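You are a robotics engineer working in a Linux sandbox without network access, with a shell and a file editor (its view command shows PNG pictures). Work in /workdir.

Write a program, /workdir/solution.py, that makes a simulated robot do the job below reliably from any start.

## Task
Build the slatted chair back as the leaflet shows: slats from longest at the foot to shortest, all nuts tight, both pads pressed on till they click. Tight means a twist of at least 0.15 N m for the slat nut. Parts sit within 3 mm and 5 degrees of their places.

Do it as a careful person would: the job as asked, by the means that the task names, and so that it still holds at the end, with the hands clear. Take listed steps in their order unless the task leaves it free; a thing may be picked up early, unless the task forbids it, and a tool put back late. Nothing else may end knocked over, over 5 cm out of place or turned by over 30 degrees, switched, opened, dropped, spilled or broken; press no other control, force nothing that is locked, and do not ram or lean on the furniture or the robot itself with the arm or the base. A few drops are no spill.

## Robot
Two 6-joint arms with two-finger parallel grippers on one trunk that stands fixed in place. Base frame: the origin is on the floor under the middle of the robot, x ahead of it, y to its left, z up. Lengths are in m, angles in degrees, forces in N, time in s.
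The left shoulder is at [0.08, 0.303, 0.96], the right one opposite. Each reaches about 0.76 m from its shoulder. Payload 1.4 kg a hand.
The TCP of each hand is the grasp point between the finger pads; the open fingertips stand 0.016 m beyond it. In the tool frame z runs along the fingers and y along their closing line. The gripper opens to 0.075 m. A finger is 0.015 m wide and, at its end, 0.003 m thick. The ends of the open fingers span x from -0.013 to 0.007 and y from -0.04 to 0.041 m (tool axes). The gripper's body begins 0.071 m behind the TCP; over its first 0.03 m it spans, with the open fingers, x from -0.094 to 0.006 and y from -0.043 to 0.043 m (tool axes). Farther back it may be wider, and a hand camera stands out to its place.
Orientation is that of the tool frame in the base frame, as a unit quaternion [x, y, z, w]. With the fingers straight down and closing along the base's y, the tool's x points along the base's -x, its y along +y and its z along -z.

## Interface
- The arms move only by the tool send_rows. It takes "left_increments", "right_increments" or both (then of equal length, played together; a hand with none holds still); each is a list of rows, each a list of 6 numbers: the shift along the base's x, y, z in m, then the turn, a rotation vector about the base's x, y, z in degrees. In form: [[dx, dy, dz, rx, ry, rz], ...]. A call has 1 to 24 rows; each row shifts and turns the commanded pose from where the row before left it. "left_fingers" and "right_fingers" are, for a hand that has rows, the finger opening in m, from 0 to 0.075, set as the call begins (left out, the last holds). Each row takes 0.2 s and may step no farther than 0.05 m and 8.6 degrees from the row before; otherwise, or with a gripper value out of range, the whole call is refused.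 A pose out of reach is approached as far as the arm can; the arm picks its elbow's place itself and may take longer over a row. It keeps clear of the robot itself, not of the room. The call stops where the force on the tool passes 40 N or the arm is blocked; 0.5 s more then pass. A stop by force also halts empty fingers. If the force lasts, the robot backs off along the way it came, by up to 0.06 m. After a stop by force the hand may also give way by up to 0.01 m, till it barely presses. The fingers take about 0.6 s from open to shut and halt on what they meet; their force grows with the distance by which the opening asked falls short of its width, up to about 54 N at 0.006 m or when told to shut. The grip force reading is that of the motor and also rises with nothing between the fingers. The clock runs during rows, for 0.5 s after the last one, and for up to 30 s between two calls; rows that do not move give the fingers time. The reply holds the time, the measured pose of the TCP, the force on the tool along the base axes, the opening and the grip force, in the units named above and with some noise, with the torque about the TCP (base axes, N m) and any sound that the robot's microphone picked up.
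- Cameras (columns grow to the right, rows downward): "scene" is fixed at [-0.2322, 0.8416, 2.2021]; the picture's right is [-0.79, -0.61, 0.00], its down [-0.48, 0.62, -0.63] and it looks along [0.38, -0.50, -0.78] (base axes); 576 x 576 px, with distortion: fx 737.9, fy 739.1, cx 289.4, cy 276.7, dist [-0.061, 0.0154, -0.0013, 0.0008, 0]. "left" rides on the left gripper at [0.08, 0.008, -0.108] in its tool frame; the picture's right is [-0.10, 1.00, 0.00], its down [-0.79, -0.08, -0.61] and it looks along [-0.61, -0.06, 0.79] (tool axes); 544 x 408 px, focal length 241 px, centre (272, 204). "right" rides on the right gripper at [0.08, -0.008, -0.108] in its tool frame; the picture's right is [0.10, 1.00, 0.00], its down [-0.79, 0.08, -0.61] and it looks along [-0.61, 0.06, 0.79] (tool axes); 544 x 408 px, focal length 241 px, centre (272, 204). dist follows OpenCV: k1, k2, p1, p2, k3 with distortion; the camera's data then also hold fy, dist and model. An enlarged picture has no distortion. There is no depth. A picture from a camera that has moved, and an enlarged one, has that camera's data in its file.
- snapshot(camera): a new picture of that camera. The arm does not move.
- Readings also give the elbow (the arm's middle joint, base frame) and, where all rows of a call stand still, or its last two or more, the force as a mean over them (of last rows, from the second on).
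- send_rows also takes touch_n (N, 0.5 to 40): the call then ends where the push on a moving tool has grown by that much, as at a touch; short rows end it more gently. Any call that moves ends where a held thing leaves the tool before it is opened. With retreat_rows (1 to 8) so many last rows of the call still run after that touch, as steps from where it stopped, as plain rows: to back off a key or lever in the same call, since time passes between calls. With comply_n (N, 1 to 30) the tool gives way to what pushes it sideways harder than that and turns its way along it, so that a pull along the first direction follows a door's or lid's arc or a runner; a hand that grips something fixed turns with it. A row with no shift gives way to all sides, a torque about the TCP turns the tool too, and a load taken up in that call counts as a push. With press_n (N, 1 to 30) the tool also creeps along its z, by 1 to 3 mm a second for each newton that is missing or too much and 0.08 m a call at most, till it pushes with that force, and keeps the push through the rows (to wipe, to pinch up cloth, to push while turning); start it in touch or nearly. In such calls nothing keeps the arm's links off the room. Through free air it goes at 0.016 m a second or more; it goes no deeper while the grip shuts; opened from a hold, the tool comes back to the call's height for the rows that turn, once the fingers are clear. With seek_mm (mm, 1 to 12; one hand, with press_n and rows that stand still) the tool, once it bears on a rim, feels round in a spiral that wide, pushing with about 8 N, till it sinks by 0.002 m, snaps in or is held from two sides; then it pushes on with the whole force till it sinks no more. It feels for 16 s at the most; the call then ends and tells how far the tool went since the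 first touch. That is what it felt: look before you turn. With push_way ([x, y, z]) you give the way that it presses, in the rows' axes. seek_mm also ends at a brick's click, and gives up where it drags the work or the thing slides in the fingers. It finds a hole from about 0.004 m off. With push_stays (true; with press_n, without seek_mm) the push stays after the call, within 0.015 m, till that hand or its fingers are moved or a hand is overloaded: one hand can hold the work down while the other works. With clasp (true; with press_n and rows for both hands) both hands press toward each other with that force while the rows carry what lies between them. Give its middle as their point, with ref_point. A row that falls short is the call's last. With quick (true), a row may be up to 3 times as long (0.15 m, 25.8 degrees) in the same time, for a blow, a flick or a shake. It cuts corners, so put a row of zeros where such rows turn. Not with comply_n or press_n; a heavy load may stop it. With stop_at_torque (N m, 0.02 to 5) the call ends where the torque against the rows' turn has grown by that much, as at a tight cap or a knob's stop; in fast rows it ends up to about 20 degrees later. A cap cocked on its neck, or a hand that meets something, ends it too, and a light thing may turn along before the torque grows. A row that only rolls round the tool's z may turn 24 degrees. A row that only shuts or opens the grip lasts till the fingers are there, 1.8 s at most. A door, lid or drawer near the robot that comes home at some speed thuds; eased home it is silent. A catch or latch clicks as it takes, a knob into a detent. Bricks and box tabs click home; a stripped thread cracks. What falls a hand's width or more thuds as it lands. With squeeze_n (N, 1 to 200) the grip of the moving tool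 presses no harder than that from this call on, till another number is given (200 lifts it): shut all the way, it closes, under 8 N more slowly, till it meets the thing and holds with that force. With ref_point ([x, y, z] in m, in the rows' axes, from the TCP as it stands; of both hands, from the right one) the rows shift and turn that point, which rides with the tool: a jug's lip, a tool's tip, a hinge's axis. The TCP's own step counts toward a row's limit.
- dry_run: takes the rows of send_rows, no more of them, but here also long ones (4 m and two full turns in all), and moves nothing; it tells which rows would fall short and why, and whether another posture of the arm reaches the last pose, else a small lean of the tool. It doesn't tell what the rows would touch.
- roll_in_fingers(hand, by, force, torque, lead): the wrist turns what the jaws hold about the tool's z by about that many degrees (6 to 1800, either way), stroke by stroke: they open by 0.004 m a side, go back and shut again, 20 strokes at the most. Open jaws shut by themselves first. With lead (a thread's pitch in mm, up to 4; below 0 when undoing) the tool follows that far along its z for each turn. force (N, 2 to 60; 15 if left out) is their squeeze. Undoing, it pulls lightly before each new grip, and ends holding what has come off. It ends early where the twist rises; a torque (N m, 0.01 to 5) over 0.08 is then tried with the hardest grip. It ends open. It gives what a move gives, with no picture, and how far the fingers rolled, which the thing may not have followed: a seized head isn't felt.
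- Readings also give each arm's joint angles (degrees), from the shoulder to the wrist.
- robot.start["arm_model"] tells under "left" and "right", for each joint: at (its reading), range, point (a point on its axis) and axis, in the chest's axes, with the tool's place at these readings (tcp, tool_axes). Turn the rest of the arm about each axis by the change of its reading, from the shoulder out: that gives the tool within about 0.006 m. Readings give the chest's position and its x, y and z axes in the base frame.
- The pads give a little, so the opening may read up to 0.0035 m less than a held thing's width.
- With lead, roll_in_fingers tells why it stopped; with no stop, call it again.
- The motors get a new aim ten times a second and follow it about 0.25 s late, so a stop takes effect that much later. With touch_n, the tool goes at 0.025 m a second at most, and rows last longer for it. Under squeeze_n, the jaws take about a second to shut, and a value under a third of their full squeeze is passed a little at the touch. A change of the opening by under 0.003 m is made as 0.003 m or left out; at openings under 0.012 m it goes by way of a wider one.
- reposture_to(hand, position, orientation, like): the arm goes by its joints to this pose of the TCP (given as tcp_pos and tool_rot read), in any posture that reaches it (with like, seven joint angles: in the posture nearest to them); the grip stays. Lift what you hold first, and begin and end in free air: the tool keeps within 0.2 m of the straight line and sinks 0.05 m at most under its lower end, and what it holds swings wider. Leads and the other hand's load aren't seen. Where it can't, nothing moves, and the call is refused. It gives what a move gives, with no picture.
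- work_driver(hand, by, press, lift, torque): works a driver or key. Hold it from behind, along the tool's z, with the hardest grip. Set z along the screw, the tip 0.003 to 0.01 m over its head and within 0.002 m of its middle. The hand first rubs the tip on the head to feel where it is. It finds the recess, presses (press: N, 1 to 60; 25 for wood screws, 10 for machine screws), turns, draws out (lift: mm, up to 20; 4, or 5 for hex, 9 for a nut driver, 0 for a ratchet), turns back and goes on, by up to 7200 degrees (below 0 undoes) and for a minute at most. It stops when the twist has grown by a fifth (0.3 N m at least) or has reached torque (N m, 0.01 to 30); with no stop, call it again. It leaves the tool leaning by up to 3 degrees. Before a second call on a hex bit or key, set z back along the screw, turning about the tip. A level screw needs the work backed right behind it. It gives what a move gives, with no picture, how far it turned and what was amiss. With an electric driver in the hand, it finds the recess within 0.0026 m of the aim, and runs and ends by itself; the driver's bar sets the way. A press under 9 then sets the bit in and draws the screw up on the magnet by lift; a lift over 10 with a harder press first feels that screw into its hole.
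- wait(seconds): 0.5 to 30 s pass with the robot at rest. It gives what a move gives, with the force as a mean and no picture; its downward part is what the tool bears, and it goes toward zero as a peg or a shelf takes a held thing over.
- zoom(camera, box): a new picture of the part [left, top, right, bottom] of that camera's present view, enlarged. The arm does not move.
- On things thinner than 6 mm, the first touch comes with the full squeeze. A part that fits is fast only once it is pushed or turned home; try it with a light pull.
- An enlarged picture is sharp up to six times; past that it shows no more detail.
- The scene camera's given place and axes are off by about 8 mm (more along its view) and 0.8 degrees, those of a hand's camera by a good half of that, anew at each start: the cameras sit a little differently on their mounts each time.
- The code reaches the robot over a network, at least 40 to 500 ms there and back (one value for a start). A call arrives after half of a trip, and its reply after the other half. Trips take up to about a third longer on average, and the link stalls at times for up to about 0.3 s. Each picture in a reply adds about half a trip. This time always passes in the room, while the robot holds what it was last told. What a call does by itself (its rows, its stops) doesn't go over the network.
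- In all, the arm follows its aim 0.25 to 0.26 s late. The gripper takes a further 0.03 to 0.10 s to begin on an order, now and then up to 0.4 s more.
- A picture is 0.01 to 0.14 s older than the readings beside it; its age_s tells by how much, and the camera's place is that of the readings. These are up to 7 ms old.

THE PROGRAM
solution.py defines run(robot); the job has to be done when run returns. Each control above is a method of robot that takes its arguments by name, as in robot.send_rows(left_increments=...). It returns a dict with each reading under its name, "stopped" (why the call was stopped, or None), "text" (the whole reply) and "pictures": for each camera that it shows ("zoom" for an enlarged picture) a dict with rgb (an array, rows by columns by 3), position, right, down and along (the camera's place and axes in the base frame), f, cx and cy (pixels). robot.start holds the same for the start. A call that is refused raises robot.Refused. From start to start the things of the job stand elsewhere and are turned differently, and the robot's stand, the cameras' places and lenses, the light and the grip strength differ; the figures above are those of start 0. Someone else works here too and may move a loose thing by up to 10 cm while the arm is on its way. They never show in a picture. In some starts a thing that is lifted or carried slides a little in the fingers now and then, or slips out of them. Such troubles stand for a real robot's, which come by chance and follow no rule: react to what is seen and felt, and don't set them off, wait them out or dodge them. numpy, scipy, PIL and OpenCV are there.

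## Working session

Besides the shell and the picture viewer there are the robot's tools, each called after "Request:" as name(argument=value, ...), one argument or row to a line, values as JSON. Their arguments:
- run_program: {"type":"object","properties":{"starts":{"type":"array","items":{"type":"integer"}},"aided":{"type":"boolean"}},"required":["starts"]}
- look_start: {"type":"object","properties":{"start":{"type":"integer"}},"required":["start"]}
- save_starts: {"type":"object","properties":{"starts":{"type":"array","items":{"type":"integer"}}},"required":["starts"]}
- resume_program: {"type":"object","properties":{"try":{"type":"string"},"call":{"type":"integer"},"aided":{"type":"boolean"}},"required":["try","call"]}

Start 0 reads:
time: 0.0
left_tcp_pos: [0.3146, 0.3519, 0.9553]
left_tool_rot: [-0.004, 1.0, 0.003, -0.008]
left_ft_force: [0.5, -0.8, -0.2]
left_torque: [-0.01, -0.01, 0.0]
left_gripper_width: 0.075
left_gripper_force: 0.1
left_joint angles: [-9.7, 7.8, 0.0, 102.1, 71.0, 90.4, -9.2]
left_elbow: [0.115, 0.309, 1.2221]
right_tcp_pos: [0.1916, -0.6247, 0.9596]
right_tool_rot: [0.006, 1.0, -0.007, 0.0]
right_ft_force: [0.0, 0.4, -0.2]
right_torque: [-0.03, 0.0, -0.04]
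right_gripper_width: 0.075
right_gripper_force: 0.0
right_joint angles: [-61.4, 21.0, 0.0, 84.3, 74.0, 90.4, -60.8]
right_elbow: [0.1148, -0.4, 1.207]
chest position: [0.0001, 0.0002, 0.9599]
chest axes: [[1.0, 0.0, 0.0], [0.0, 1.0, 0.0], [0.0, 0.0, 1.0]]
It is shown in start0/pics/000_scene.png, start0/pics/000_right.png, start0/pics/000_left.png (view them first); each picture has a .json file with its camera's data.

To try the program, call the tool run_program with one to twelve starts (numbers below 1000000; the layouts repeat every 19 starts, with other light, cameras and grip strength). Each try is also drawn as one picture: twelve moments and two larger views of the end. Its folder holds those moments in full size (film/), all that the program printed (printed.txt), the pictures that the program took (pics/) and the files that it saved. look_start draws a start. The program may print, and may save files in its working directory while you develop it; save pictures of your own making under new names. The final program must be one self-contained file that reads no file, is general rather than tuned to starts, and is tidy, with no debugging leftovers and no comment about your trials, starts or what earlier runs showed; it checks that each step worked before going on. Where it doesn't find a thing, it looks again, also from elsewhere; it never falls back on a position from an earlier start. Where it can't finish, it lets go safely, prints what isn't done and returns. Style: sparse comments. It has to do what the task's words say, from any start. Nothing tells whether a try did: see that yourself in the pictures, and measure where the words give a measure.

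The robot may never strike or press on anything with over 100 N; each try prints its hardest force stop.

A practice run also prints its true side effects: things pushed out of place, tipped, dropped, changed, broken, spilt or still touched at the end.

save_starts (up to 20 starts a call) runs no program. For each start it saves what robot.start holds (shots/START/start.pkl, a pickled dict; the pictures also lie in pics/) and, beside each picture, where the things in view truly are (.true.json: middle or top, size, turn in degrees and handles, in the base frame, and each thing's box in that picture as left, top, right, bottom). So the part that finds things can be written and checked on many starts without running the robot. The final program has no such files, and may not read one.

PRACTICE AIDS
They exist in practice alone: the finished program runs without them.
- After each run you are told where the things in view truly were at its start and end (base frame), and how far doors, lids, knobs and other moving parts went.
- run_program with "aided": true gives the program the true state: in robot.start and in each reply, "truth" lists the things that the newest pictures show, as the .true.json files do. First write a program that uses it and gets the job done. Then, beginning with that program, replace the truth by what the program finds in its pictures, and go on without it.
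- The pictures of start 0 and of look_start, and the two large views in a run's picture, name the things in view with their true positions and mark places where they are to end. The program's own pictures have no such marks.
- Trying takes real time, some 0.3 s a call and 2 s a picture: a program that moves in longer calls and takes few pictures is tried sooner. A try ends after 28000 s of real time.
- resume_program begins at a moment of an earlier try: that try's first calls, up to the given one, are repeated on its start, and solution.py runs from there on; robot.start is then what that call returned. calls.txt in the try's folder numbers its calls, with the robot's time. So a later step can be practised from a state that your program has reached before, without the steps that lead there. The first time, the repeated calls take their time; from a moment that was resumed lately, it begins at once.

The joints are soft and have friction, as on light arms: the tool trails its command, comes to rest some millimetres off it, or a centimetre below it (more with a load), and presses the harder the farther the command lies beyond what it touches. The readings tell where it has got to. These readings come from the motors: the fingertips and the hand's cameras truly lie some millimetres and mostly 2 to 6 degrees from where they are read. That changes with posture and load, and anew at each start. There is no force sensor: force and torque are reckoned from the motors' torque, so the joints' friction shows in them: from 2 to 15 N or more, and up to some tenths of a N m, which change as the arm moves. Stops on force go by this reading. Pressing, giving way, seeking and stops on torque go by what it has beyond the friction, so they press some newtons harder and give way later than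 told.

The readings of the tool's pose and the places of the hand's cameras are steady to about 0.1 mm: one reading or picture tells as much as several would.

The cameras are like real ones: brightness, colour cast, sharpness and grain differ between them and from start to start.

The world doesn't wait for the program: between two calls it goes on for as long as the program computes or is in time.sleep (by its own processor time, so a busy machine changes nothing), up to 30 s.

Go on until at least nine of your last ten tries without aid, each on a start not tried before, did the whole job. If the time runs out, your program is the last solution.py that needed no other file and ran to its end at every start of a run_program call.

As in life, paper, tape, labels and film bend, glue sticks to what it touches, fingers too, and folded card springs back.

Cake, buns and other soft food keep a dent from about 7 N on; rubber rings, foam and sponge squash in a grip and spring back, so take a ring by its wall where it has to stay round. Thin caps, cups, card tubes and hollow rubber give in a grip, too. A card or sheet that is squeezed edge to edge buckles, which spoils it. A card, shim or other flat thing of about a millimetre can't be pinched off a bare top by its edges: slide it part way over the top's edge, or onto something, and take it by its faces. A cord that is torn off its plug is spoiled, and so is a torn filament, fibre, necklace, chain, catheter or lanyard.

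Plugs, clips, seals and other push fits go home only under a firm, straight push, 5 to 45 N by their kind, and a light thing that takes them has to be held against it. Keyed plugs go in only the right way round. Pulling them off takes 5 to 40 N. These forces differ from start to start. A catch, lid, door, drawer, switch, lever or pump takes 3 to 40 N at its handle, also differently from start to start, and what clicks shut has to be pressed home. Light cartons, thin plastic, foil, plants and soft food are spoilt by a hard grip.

```bash
cd /workdir; ls -laR . | head -60; cat start0/pics/*.json; nproc; free -g
```

```text
.:
total 16
drwxr-xr-x  4 agent agent 4096 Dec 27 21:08 .
drwxr-xr-x 22 root  root  4096 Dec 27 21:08 ..
drwxr-xr-x  2 agent agent 4096 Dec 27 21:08 pics
drwxr-xr-x  3 agent agent 4096 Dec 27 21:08 start0

./pics:
total 8
drwxr-xr-x 2 agent agent 4096 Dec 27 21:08 .
drwxr-xr-x 4 agent agent 4096 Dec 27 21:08 ..

./start0:
total 12
drwxr-xr-x 3 agent agent 4096 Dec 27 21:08 .
drwxr-xr-x 4 agent agent 4096 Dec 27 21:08 ..
drwxr-xr-x 2 agent agent 4096 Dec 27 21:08 pics

./start0/pics:
total 1112
drwxr-xr-x 2 agent agent   4096 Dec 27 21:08 .
drwxr-xr-x 3 agent agent   4096 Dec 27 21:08 ..
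-rw-r--r-- 1 agent agent    193 Jan  1  1970 000_left.json
-rw-r--r-- 1 agent agent 320779 Jan  1  1970 000_left.png
-rw-r--r-- 1 agent agent    199 Jan  1  1970 000_right.json
-rw-r--r-- 1 agent agent 329667 Jan  1  1970 000_right.png
-rw-r--r-- 1 agent agent    278 Jan  1  1970 000_scene.json
-rw-r--r-- 1 agent agent 460239 Jan  1  1970 000_scene.png
{"position": [0.2364, 0.3586, 1.0646], "right": [0.0889, 0.9961, 0.0034], "down": [0.7967, -0.0731, 0.6], "along": [0.5978, -0.0506, -0.8], "f": 241.3, "cx": 272.0, "cy": 204.0, "age_s": 0.027}{"position": [0.1113, -0.6308, 1.0677], "right": [-0.0858, 0.9962, -0.0149], "down": [0.7876, 0.0769, 0.6113], "along": [0.6102, 0.0407, -0.7912], "f": 241.3, "cx": 272.0, "cy": 204.0, "age_s": 0.02}{"position": [-0.2322, 0.8416, 2.2021], "right": [-0.7923, -0.6102, 0.0], "down": [-0.4756, 0.6176, -0.6265], "along": [0.3822, -0.4963, -0.7795], "f": 737.9, "cx": 289.4, "cy": 276.7, "fy": 739.1, "dist": [-0.061, 0.0154, -0.0013, 0.0008, 0], "model": "radial", "age_s": 0.032}2
               total        used        free      shared  buff/cache   available
Mem:               3           0           3           0           0           3
Swap:              0           0           0
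```

View /workdir/start0/pics/000_scene.png

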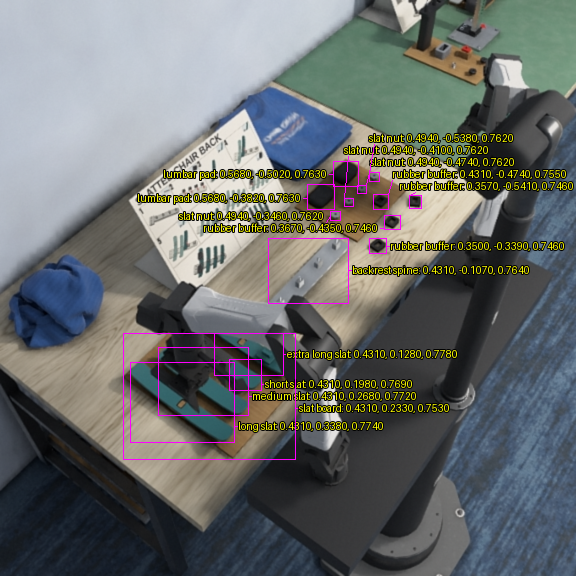

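View /workdir/start0/pics/000_right.png

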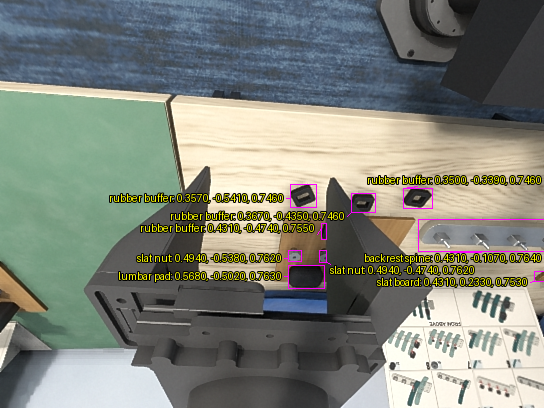

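View /workdir/start0/pics/000_left.png

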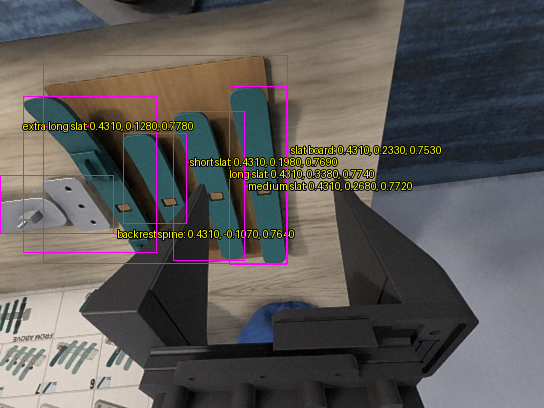

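Request:
save_starts(
  starts=[0,1,2,3,4,5,6,7,8,9,10,11,12,13,14,15,16,17,18],
)

```text
shots/0: start.pkl, pics/000_scene.true.json, pics/000_right.true.json, pics/000_left.true.json
shots/1: start.pkl, pics/000_scene.true.json, pics/000_right.true.json, pics/000_left.true.json
shots/2: start.pkl, pics/000_scene.true.json, pics/000_right.true.json, pics/000_left.true.json
shots/3: start.pkl, pics/000_scene.true.json, pics/000_right.true.json, pics/000_left.true.json
shots/4: start.pkl, pics/000_scene.true.json, pics/000_right.true.json, pics/000_left.true.json
shots/5: start.pkl, pics/000_scene.true.json, pics/000_right.true.json, pics/000_left.true.json
shots/6: start.pkl, pics/000_scene.true.json, pics/000_right.true.json, pics/000_left.true.json
shots/7: start.pkl, pics/000_scene.true.json, pics/000_right.true.json, pics/000_left.true.json
shots/8: start.pkl, pics/000_scene.true.json, pics/000_right.true.json, pics/000_left.true.json
shots/9: start.pkl, pics/000_scene.true.json, pics/000_right.true.json, pics/000_left.true.json
shots/10: start.pkl, pics/000_scene.true.json, pics/000_right.true.json, pics/000_left.true.json
shots/11: start.pkl, pics/000_scene.true.json, pics/000_right.true.json, pics/000_left.true.json
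shots/12: start.pkl, pics/000_scene.true.json, pics/000_right.true.json, pics/000_left.true.json
shots/13: start.pkl, pics/000_scene.true.json, pics/000_right.true.json, pics/000_left.true.json
shots/14: start.pkl, pics/000_scene.true.json, pics/000_right.true.json, pics/000_left.true.json
shots/15: start.pkl, pics/000_scene.true.json, pics/000_right.true.json, pics/000_left.true.json
shots/16: start.pkl, pics/000_scene.true.json, pics/000_right.true.json, pics/000_left.true.json
shots/17: start.pkl, pics/000_scene.true.json, pics/000_right.true.json, pics/000_left.true.json
shots/18: start.pkl, pics/000_scene.true.json, pics/000_right.true.json, pics/000_left.true.json
```

```bash
cd /workdir; cat > solution.py <<'EOF'
import numpy as np
from PIL import Image
def run(robot):
    print({k:v for k,v in robot.start.items() if k not in ('pictures',)})
    for n,(cam,box) in enumerate([('scene',[120,110,300,290]),('scene',[130,150,226,246]),('scene',[190,150,286,246]),('scene',[150,200,246,296]),('scene',[170,110,266,206]),('scene',[260,220,356,316]),('scene',[300,150,400,250]),('scene',[340,180,436,276]),('scene',[115,320,305,470]),('left',[20,60,300,270])]):
        r=robot.zoom(camera=cam,box=box)
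        p=r['pictures']['zoom']
        print(p['rgb'].shape,{k:v for k,v in p.items() if k!='rgb'})
    print(r['text'])
EOF
```

```text
(no output)
```

Request:
run_program(
  starts=[0],
  aided=true,
)

```text
start 0: the program ran to its end; ended at 6 s after 10 calls; force stops 0; side effects: none; picture: runs/002_start0/film.png
truly, at the start (base frame, m): backrest spine middle [0.431, -0.107, 0.764], turned -90.0 degrees; rubber buffer middle [0.367, -0.435, 0.746], turned -90.0 degrees; extra long slat middle [0.431, 0.128, 0.778], turned -90.0 degrees; rubber buffer middle [0.357, -0.541, 0.746], turned -58.0 degrees; long slat middle [0.431, 0.338, 0.774], turned -90.0 degrees; rubber buffer middle [0.431, -0.474, 0.755], turned -90.0 degrees; medium slat middle [0.431, 0.268, 0.772], turned -90.0 degrees; rubber buffer middle [0.35, -0.339, 0.746], turned 82.0 degrees; short slat middle [0.431, 0.198, 0.769], turned -90.0 degrees; slat nut middle [0.494, -0.346, 0.762], turned -90.0 degrees; slat nut middle [0.494, -0.41, 0.762], turned -90.0 degrees; slat nut middle [0.494, -0.474, 0.762], turned -90.0 degrees; slat nut middle [0.494, -0.538, 0.762], turned -90.0 degrees; lumbar pad middle [0.568, -0.382, 0.763], turned 0.0 degrees; lumbar pad middle [0.568, -0.502, 0.763], turned 0.0 degrees; slat board middle [0.431, 0.233, 0.753], turned -90.0 degrees
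truly, at the end (base frame, m): backrest spine middle [0.431, -0.107, 0.764], turned -90.0 degrees; rubber buffer middle [0.367, -0.435, 0.746], turned -90.0 degrees; extra long slat middle [0.431, 0.128, 0.778], turned -90.0 degrees; rubber buffer middle [0.357, -0.541, 0.746], turned -58.0 degrees; long slat middle [0.431, 0.338, 0.774], turned -90.0 degrees; rubber buffer middle [0.431, -0.474, 0.755], turned -90.0 degrees; medium slat middle [0.431, 0.268, 0.772], turned -90.0 degrees; rubber buffer middle [0.35, -0.339, 0.746], turned 82.0 degrees; short slat middle [0.431, 0.198, 0.769], turned -90.0 degrees; slat nut middle [0.494, -0.346, 0.762], turned -90.0 degrees; slat nut middle [0.494, -0.41, 0.762], turned -90.0 degrees; slat nut middle [0.494, -0.474, 0.762], turned -90.0 degrees; slat nut middle [0.494, -0.538, 0.762], turned -90.0 degrees; lumbar pad middle [0.568, -0.382, 0.763], turned 0.0 degrees; lumbar pad middle [0.568, -0.502, 0.763], turned 0.0 degrees; slat board middle [0.431, 0.233, 0.753], turned -90.0 degrees
), 'right': array([-0.7923, -0.6102,  0.    ]), 'down': array([-0.4756,  0.6176, -0.6265]), 'along': array([ 0.3822, -0.4963, -0.7795]), 'f': 2346.2, 'cx': 542.1, 'cy': 532.6, 'age_s': 0.029}
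(576, 576, 3) {'position': array([-0.2322,  0.8416,  2.2021]), 'right': array([-0.7923, -0.6102,  0.    ]), 'down': array([-0.4756,  0.6176, -0.6265]), 'along': array([ 0.3822, -0.4963, -0.7795]), 'f': 4395.4, 'cx': 953.8, 'cy': 757.3, 'age_s': 0.039}
(576, 576, 3) {'position': array([-0.2322,  0.8416,  2.2021]), 'right': array([-0.7923, -0.6102,  0.    ]), 'down': array([-0.4756,  0.6176, -0.6265]), 'along': array([ 0.3822, -0.4963, -0.7795]), 'f': 4414.8, 'cx': 596.2, 'cy': 758.9, 'age_s': 0.026}
(576, 576, 3) {'position': array([-0.2322,  0.8416,  2.2021]), 'right': array([-0.7923, -0.6102,  0.    ]), 'down': array([-0.4756,  0.6176, -0.6265]), 'along': array([ 0.3822, -0.4963, -0.7795]), 'f': 4407.0, 'cx': 834.9, 'cy': 459.1, 'age_s': 0.047}
(576, 576, 3) {'position': array([-0.2322,  0.8416,  2.2021]), 'right': array([-0.7923, -0.6102,  0.    ]), 'down': array([-0.4756,  0.6176, -0.6265]), 'along': array([ 0.3822, -0.4963, -0.7795]), 'f': 4403.1, 'cx': 715.4, 'cy': 996.9, 'age_s': 0.034}
(576, 576, 3) {'position': array([-0.2322,  0.8416,  2.2021]), 'right': array([-0.7923, -0.6102,  0.    ]), 'down': array([-0.4756,  0.6176, -0.6265]), 'along': array([ 0.3822, -0.4963, -0.7795]), 'f': 4422.6, 'cx': 176.3, 'cy': 339.9, 'age_s': 0.021}
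(576, 576, 3) {'position': array([-0.2322,  0.8416,  2.2021]), 'right': array([-0.7923, -0.6102,  0.    ]), 'down': array([-0.4756,  0.6176, -0.6265]), 'along': array([ 0.3822, -0.4963, -0.7795]), 'f': 4242.4, 'cx': -61.2, 'cy': 728.7, 'age_s': 0.041}
(576, 576, 3) {'position': array([-0.2322,  0.8416,  2.2021]), 'right': array([-0.7923, -0.6102,  0.    ]), 'down': array([-0.4756,  0.6176, -0.6265]), 'along': array([ 0.3822, -0.4963, -0.7795]), 'f': 4410.9, 'cx': -302.6, 'cy': 579.2, 'age_s': 0.019}
(576, 576, 3) {'position': array([-0.2322,  0.8416,  2.2021]), 'right': array([-0.7923, -0.6102,  0.    ]), 'down': array([-0.4756,  0.6176, -0.6265]), 'along': array([ 0.3822, -0.4963, -0.7795]), 'f': 2218.2, 'cx': 528.9, 'cy': -69.9, 'age_s': 0.016}
(408, 544, 3) {'position': array([0.2364, 0.3586, 1.0646]), 'right': array([0.0888, 0.9961, 0.0036]), 'down': array([ 0.7968, -0.0732,  0.5998]), 'along': array([ 0.5977, -0.0504, -0.8001]), 'f': 468.9, 'cx': 489.6, 'cy': 279.8, 'age_s': 0.031}
1.94 times; it has an f, cx and cy of its own
```

```bash
cd /workdir; ls -R runs/002_start0 | head -60; cat runs/002_start0/printed.txt | head -c 7000; echo; cat shots/0/pics/000_scene.true.json
```

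```text
runs/002_start0:
calls.txt
film
film.png
pics
printed.txt
solution.py

runs/002_start0/film:
00_0s.png
01_0s.png
02_0s.png
03_5s.png
04_5s.png
05_5s.png
06_5s.png
07_5s.png
08_5s.png
09_6s.png
10_6s.png
11_6s.png

runs/002_start0/pics:
000_left.json
000_left.png
000_right.json
000_right.png
000_scene.json
000_scene.png
001_zoom.json
001_zoom.png
002_zoom.json
002_zoom.png
003_zoom.json
003_zoom.png
004_zoom.json
004_zoom.png
005_zoom.json
005_zoom.png
006_zoom.json
006_zoom.png
007_zoom.json
007_zoom.png
008_zoom.json
008_zoom.png
009_zoom.json
009_zoom.png
011_zoom.json
011_zoom.png
{'stopped': None, 'text': 'time: 0.0\nleft_tcp_pos: [0.3146, 0.3519, 0.9553]\nleft_tool_rot: [-0.004, 1.0, 0.003, -0.008]\nleft_ft_force: [0.5, -0.8, -0.2]\nleft_torque: [-0.01, -0.01, 0.0]\nleft_gripper_width: 0.075\nleft_gripper_force: 0.1\nleft_joint angles: [-9.7, 7.8, 0.0, 102.1, 71.0, 90.4, -9.2]\nleft_elbow: [0.115, 0.309, 1.2221]\nright_tcp_pos: [0.1916, -0.6247, 0.9596]\nright_tool_rot: [0.006, 1.0, -0.007, 0.0]\nright_ft_force: [0.0, 0.4, -0.2]\nright_torque: [-0.03, 0.0, -0.04]\nright_gripper_width: 0.075\nright_gripper_force: 0.0\nright_joint angles: [-61.4, 21.0, 0.0, 84.3, 74.0, 90.4, -60.8]\nright_elbow: [0.1148, -0.4, 1.207]\nchest position: [0.0001, 0.0002, 0.9599]\nchest axes: [[1.0, 0.0, 0.0], [0.0, 1.0, 0.0], [0.0, 0.0, 1.0]]', 'time': 0.0, 'left_tcp_pos': [0.3146, 0.3519, 0.9553], 'left_tool_rot': [-0.004, 1.0, 0.003, -0.008], 'left_ft_force': [0.5, -0.8, -0.2], 'left_torque': [-0.01, -0.01, 0.0], 'left_gripper_width': 0.075, 'left_gripper_force': 0.1, 'left_joint angles': [-9.7, 7.8, 0.0, 102.1, 71.0, 90.4, -9.2], 'left_elbow': [0.115, 0.309, 1.2221], 'right_tcp_pos': [0.1916, -0.6247, 0.9596], 'right_tool_rot': [0.006, 1.0, -0.007, 0.0], 'right_ft_force': [0.0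, 0.4, -0.2], 'right_torque': [-0.03, 0.0, -0.04], 'right_gripper_width': 0.075, 'right_gripper_force': 0.0, 'right_joint angles': [-61.4, 21.0, 0.0, 84.3, 74.0, 90.4, -60.8], 'right_elbow': [0.1148, -0.4, 1.207], 'chest position': [0.0001, 0.0002, 0.9599], 'chest axes': [[1.0, 0.0, 0.0], [0.0, 1.0, 0.0], [0.0, 0.0, 1.0]], 'truth': [{'name': 'backrest spine', 'centre': [0.431, -0.107, 0.764], 'size': [0.363, 0.1, 0.049], 'yaw': -90.0, 'tilt': 0, 'foot_top_z': [0.74, 0.789]}, {'name': 'rubber buffer', 'centre': [0.367, -0.435, 0.746], 'size': [0.036, 0.032, 0.012], 'yaw': -90.0, 'tilt': 0, 'foot_top_z': [0.74, 0.752]}, {'name': 'extra long slat', 'centre': [0.431, 0.128, 0.778], 'size': [0.04, 0.32, 0.033], 'yaw': -90.0, 'tilt': 0, 'foot_top_z': [0.761, 0.794]}, {'name': 'rubber buffer', 'centre': [0.357, -0.541, 0.746], 'size': [0.036, 0.032, 0.012], 'yaw': -58.0, 'tilt': 0, 'foot_top_z': [0.74, 0.752]}, {'name': 'long slat', 'centre': [0.431, 0.338, 0.774], 'size': [0.04, 0.284, 0.027], 'yaw': -90.0, 'tilt': 0, 'foot_top_z': [0.761, 0.788]}, {'name': 'rubber buffer', 'centre': [0.431, -0.474, 0.755], 'size': [0.036, 0.032, 0.012], 'yaw': -90.0, 'tilt': 0, 'foot_top_z': [0.749, 0.761]}, {'name': 'medium slat', 'centre': [0.431, 0.268, 0.772], 'size': [0.04, 0.248, 0.021], 'yaw': -90.0, 'tilt': 0, 'foot_top_z': [0.761, 0.782]}, {'name': 'rubber buffer', 'centre': [0.35, -0.339, 0.746], 'size': [0.036, 0.032, 0.012], 'yaw': 82.0, 'tilt': 0, 'foot_top_z': [0.74, 0.752]}, {'name': 'short slat', 'centre': [0.431, 0.198, 0.769], 'size': [0.04, 0.212, 0.017], 'yaw': -90.0, 'tilt': 0, 'foot_top_z': [0.761, 0.778]}, {'name': 'slat nut', 'centre': [0.494, -0.346, 0.762], 'size': [0.026, 0.026, 0.014], 'yaw': -90.0, 'tilt': 0, 'foot_top_z': [0.755, 0.769]}, {'name': 'slat nut', 'centre':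 [0.494, -0.41, 0.762], 'size': [0.026, 0.026, 0.014], 'yaw': -90.0, 'tilt': 0, 'foot_top_z': [0.755, 0.769]}, {'name': 'slat nut', 'centre': [0.494, -0.474, 0.762], 'size': [0.026, 0.026, 0.014], 'yaw': -90.0, 'tilt': 0, 'foot_top_z': [0.755, 0.769]}, {'name': 'slat nut', 'centre': [0.494, -0.538, 0.762], 'size': [0.026, 0.026, 0.014], 'yaw': -90.0, 'tilt': 0, 'foot_top_z': [0.755, 0.769]}, {'name': 'lumbar pad', 'centre': [0.568, -0.382, 0.763], 'size': [0.052, 0.074, 0.029], 'yaw': 0.0, 'tilt': 0, 'foot_top_z': [0.749, 0.778]}, {'name': 'lumbar pad', 'centre': [0.568, -0.502, 0.763], 'size': [0.052, 0.074, 0.029], 'yaw': 0.0, 'tilt': 0, 'foot_top_z': [0.749, 0.778]}, {'name': 'slat board', 'centre': [0.431, 0.233, 0.753], 'size': [0.256, 0.33, 0.027], 'yaw': -90.0, 'tilt': 0, 'foot_top_z': [0.74, 0.767]}], 'arm_model': {'left': {'at': [-9.71, 7.78, 0.0, 102.06, 70.97, 90.43, -9.2], 'range': [[-148.0, 173.0], [-88.0, 118.0], [0.0, 0.0], [2.0, 175.0], [-88.0, 88.0], [2.0, 178.0], [-118.0, 118.0]], 'point': [[0.06, 0.3, -0.0409], [0.0797, 0.3033, 0.0], [0.0797, 0.3033, 0.0], [0.1149, 0.3094, 0.2616], [0.3622, 0.3517, 0.2349], [0.4001, 0.3582, 0.1603], [0.3606, 0.3517, 0.1256]], 'axis': [[0.0, 0.0, -1.0], [-0.1687, 0.9857, 0.0], [0.0, 0.0, 0.0], [-0.1687, 0.9857, 0.0], [-0.1687, 0.9857, 0.0], [0.9856, 0.1687, -0.0142], [0.0152, -0.005, 0.9999]], 'slides': [False, False, False, False, False, False, False], 'tcp': [0.3146, 0.352, -0.0047], 'tool_axes': [[-0.9998, -0.0089, 0.0152], [-0.0089, 0.9999, 0.0051], [-0.0152, 0.005, -0.9999]]}, 'right': {'at': [-61.44, 20.96, 0.0, 84.31, 74.0, 90.39, -60.79], 'range': [[-148.0, 173.0], [-88.0, 118.0], [0.0, 0.0], [2.0, 175.0], [-88.0, 88.0], [2.0, 178.0], [-118.0, 118.0]], 'point': [[0.06, -0.3, -0.0409], [0.0696, -0.3176, 0.0], [0.0696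, -0.3176, 0.0], [0.1147, -0.4005, 0.2465], [0.2353, -0.622, 0.2399], [0.2546, -0.6575, 0.1664], [0.2357, -0.6233, 0.1306]], 'axis': [[0.0, 0.0, 1.0], [0.8783, 0.478, 0.0], [0.0, 0.0, 0.0], [0.8783, 0.478, 0.0], [0.8783, 0.478, 0.0], [-0.478, 0.8783, -0.0128], [0.0002, -0.0145, -0.9999]], 'slides': [False, False, False, False, False, False, False], 'tcp': [0.1917, -0.6247, -0.0004], 'tool_axes': [[-0.9999, 0.0114, -0.0004], [0.0114, 0.9998, -0.0145], [0.0002, -0.0145, -0.9999]]}}}
(576, 576, 3) {'position': array([-0.2322,  0.8416,  2.2021]), 'right': array([-0.7923, -0.6102,  0.    ]), 'down': array([-0.4756,  0.6176, -0.6265]), 'along': array([ 0.3822, -0.4963, -0.7795]), 'f': 2346.2, 'cx': 542.1, 'cy': 532.6, 'age_s': 0.029}
(576, 576, 3) {'position': array([-0.2322,  0.8416,  2.2021]), 'right': array([-0.7923, -0.6102,  0.    ]), 'down': array([-0.4756,  0.6176, -0.6265]), 'along': array([ 0.3822, -0.4963, -0.7795]), 'f': 4395.4, 'cx': 953.8, 'cy': 757.3, 'age_s': 0.039}
(576, 576, 3) {'position': array([-0.2322,  0.8416,  2.2021]), 'right': array([-0.7923, -0.6102,  0.    ]), 'down': array([-0.4756,  0.6176, -0.6265]), 'along': array([ 0.3822, -0.4963, -0.7795]), 'f': 4414.8, 'cx': 596.2, 'cy': 758.9, 'age_s': 0.026}
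(576, 576, 3) {'position': array([-0.2322,  0.8416,  2.2021]), 'right': array([-0.7923, -0.6102,  0.    ]), 'down': array([-0.4756,  0.6176, -0.6265]), 'along': array([ 0.3822, -0.4963, -0.7795]), 'f': 4407.0, 'cx': 834.9, 'cy': 459.1, 'age_s': 0.047}
(576, 576, 3) {'position': array([-0.2322,  0.8416,  2.2021]), 'right': array([-0.7923, -0.6102,  0.    ]), 'down': array([-0.4756,  0.6176, -0.6265]), 'along': array([ 0.3822, -0.4963, -0.7795]), 'f': 4403.1, 'cx': 715.4, 'cy': 996.9, 'age_s': 0.034}
(576, 576, 3) {'position': array([-0.2322,  0.8416,  2.2021]), 'right': array([-0.7923, -0.6102,  0.    ]), 'down': array([-0.4756,  0.6176, -0.6265]), 'along': array([ 0.3822, -0.4963, -0.7795]), 'f': 4422.6, 'cx': 176.3, 'cy': 339.9, 'age_s': 0.021}
(576, 576, 3) {'position': array([-0.2322,  0.8416,  2.2021]), 'right': array([-0.7923, -0.6102,  0.    ]), 'down': array([-0.4756,  0.6176, -0.6265]), 'along': array([ 0.3822, -0.4963, -0.
{"time_s": 0.0, "things": [{"name": "backrest spine", "centre": [0.431, -0.107, 0.764], "size": [0.363, 0.1, 0.049], "yaw": -90.0, "tilt": 0, "foot_top_z": [0.74, 0.789], "box": [268, 238, 348, 303]}, {"name": "rubber buffer", "centre": [0.367, -0.435, 0.746], "size": [0.036, 0.032, 0.012], "yaw": -90.0, "tilt": 0, "foot_top_z": [0.74, 0.752], "box": [384, 215, 400, 229]}, {"name": "extra long slat", "centre": [0.431, 0.128, 0.778], "size": [0.04, 0.32, 0.033], "yaw": -90.0, "tilt": 0, "foot_top_z": [0.761, 0.794], "box": [214, 333, 283, 375]}, {"name": "rubber buffer", "centre": [0.357, -0.541, 0.746], "size": [0.036, 0.032, 0.012], "yaw": -58.0, "tilt": 0, "foot_top_z": [0.74, 0.752], "box": [409, 195, 421, 208]}, {"name": "long slat", "centre": [0.431, 0.338, 0.774], "size": [0.04, 0.284, 0.027], "yaw": -90.0, "tilt": 0, "foot_top_z": [0.761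, 0.788], "box": [130, 362, 234, 442]}, {"name": "rubber buffer", "centre": [0.431, -0.474, 0.755], "size": [0.036, 0.032, 0.012], "yaw": -90.0, "tilt": 0, "foot_top_z": [0.749, 0.761], "box": [373, 194, 388, 209]}, {"name": "medium slat", "centre": [0.431, 0.268, 0.772], "size": [0.04, 0.248, 0.021], "yaw": -90.0, "tilt": 0, "foot_top_z": [0.761, 0.782], "box": [158, 347, 248, 415]}, {"name": "rubber buffer", "centre": [0.35, -0.339, 0.746], "size": [0.036, 0.032, 0.012], "yaw": 82.0, "tilt": 0, "foot_top_z": [0.74, 0.752], "box": [369, 238, 386, 253]}, {"name": "short slat", "centre": [0.431, 0.198, 0.769], "size": [0.04, 0.212, 0.017], "yaw": -90.0, "tilt": 0, "foot_top_z": [0.761, 0.778], "box": [229, 359, 261, 390]}, {"name": "slat nut", "centre": [0.494, -0.346, 0.762], "size": [0.026, 0.026, 0.014], "yaw": -90.0, "tilt": 0, "foot_top_z": [0.755, 0.769], "box": [330, 211, 340, 220]}, {"name": "slat nut", "centre": [0.494, -0.41, 0.762], "size": [0.026, 0.026, 0.014], "yaw": -90.0, "tilt": 0, "foot_top_z": [0.755, 0.769], "box": [344, 198, 353, 206]}, {"name": "slat nut", "centre": [0.494, -0.474, 0.762], "size": [0.026, 0.026, 0.014], "yaw": -90.0, "tilt": 0, "foot_top_z": [0.755, 0.769], "box": [357, 185, 366, 193]}, {"name": "slat nut", "centre": [0.494, -0.538, 0.762], "size": [0.026, 0.026, 0.014], "yaw": -90.0, "tilt": 0, "foot_top_z": [0.755, 0.769], "box": [369, 172, 379, 181]}, {"name": "lumbar pad", "centre": [0.568, -0.382, 0.763], "size": [0.052, 0.074, 0.029], "yaw": 0.0, "tilt": 0, "foot_top_z": [0.749, 0.778], "box": [307, 184, 334, 209]}, {"name": "lumbar pad", "centre": [0.568, -0.502, 0.763], "size": [0.052, 0.074, 0.029], "yaw": 0.0, "tilt": 0, "foot_top_z": [0.749, 0.778], "box": [333, 161, 358, 186]}, {"name": "slat board", "centre": [0.431, 0.233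, 0.753], "size": [0.256, 0.33, 0.027], "yaw": -90.0, "tilt": 0, "foot_top_z": [0.74, 0.767], "box": [123, 333, 295, 459]}]}
```

View /workdir/runs/002_start0/film.png

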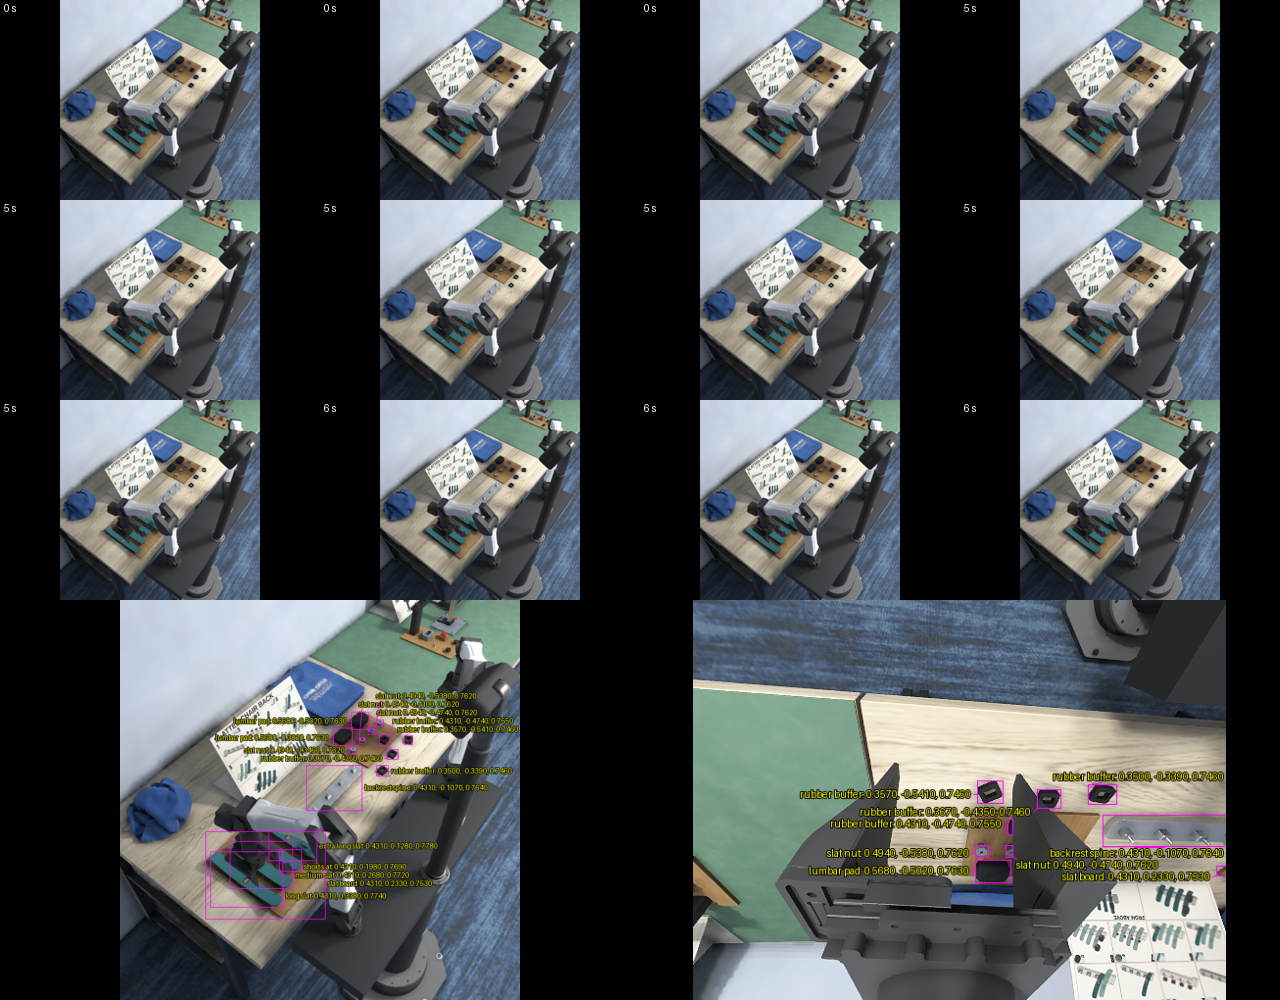

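```bash
cd /workdir; mkdir -p tmp; cat > tmp/mont.py <<'EOF'
import sys
from PIL import Image
def mont(files,out,cols=2,scale=1.0):
    ims=[Image.open(f).convert('RGB') for f in files]
    ims=[i.resize((int(i.width*scale),int(i.height*scale)),Image.LANCZOS) for i in ims]
    w=max(i.width for i in ims);h=max(i.height for i in ims)
    rows=(len(ims)+cols-1)//cols
    M=Image.new('RGB',(w*cols,h*rows))
    for k,i in enumerate(ims): M.paste(i,((k%cols)*w,(k//cols)*h))
    M.save(out)
if __name__=='__main__':
    mont(sys.argv[4:],sys.argv[1],int(sys.argv[2]),float(sys.argv[3]))
EOF
P=runs/002_start0/pics; python3 tmp/mont.py tmp/a.png 2 1 $P/001_zoom.png $P/002_zoom.png $P/003_zoom.png $P/004_zoom.png; python3 tmp/mont.py tmp/b.png 2 1 $P/006_zoom.png $P/007_zoom.png $P/008_zoom.png $P/011_zoom.png
```

```text
(no output)
```

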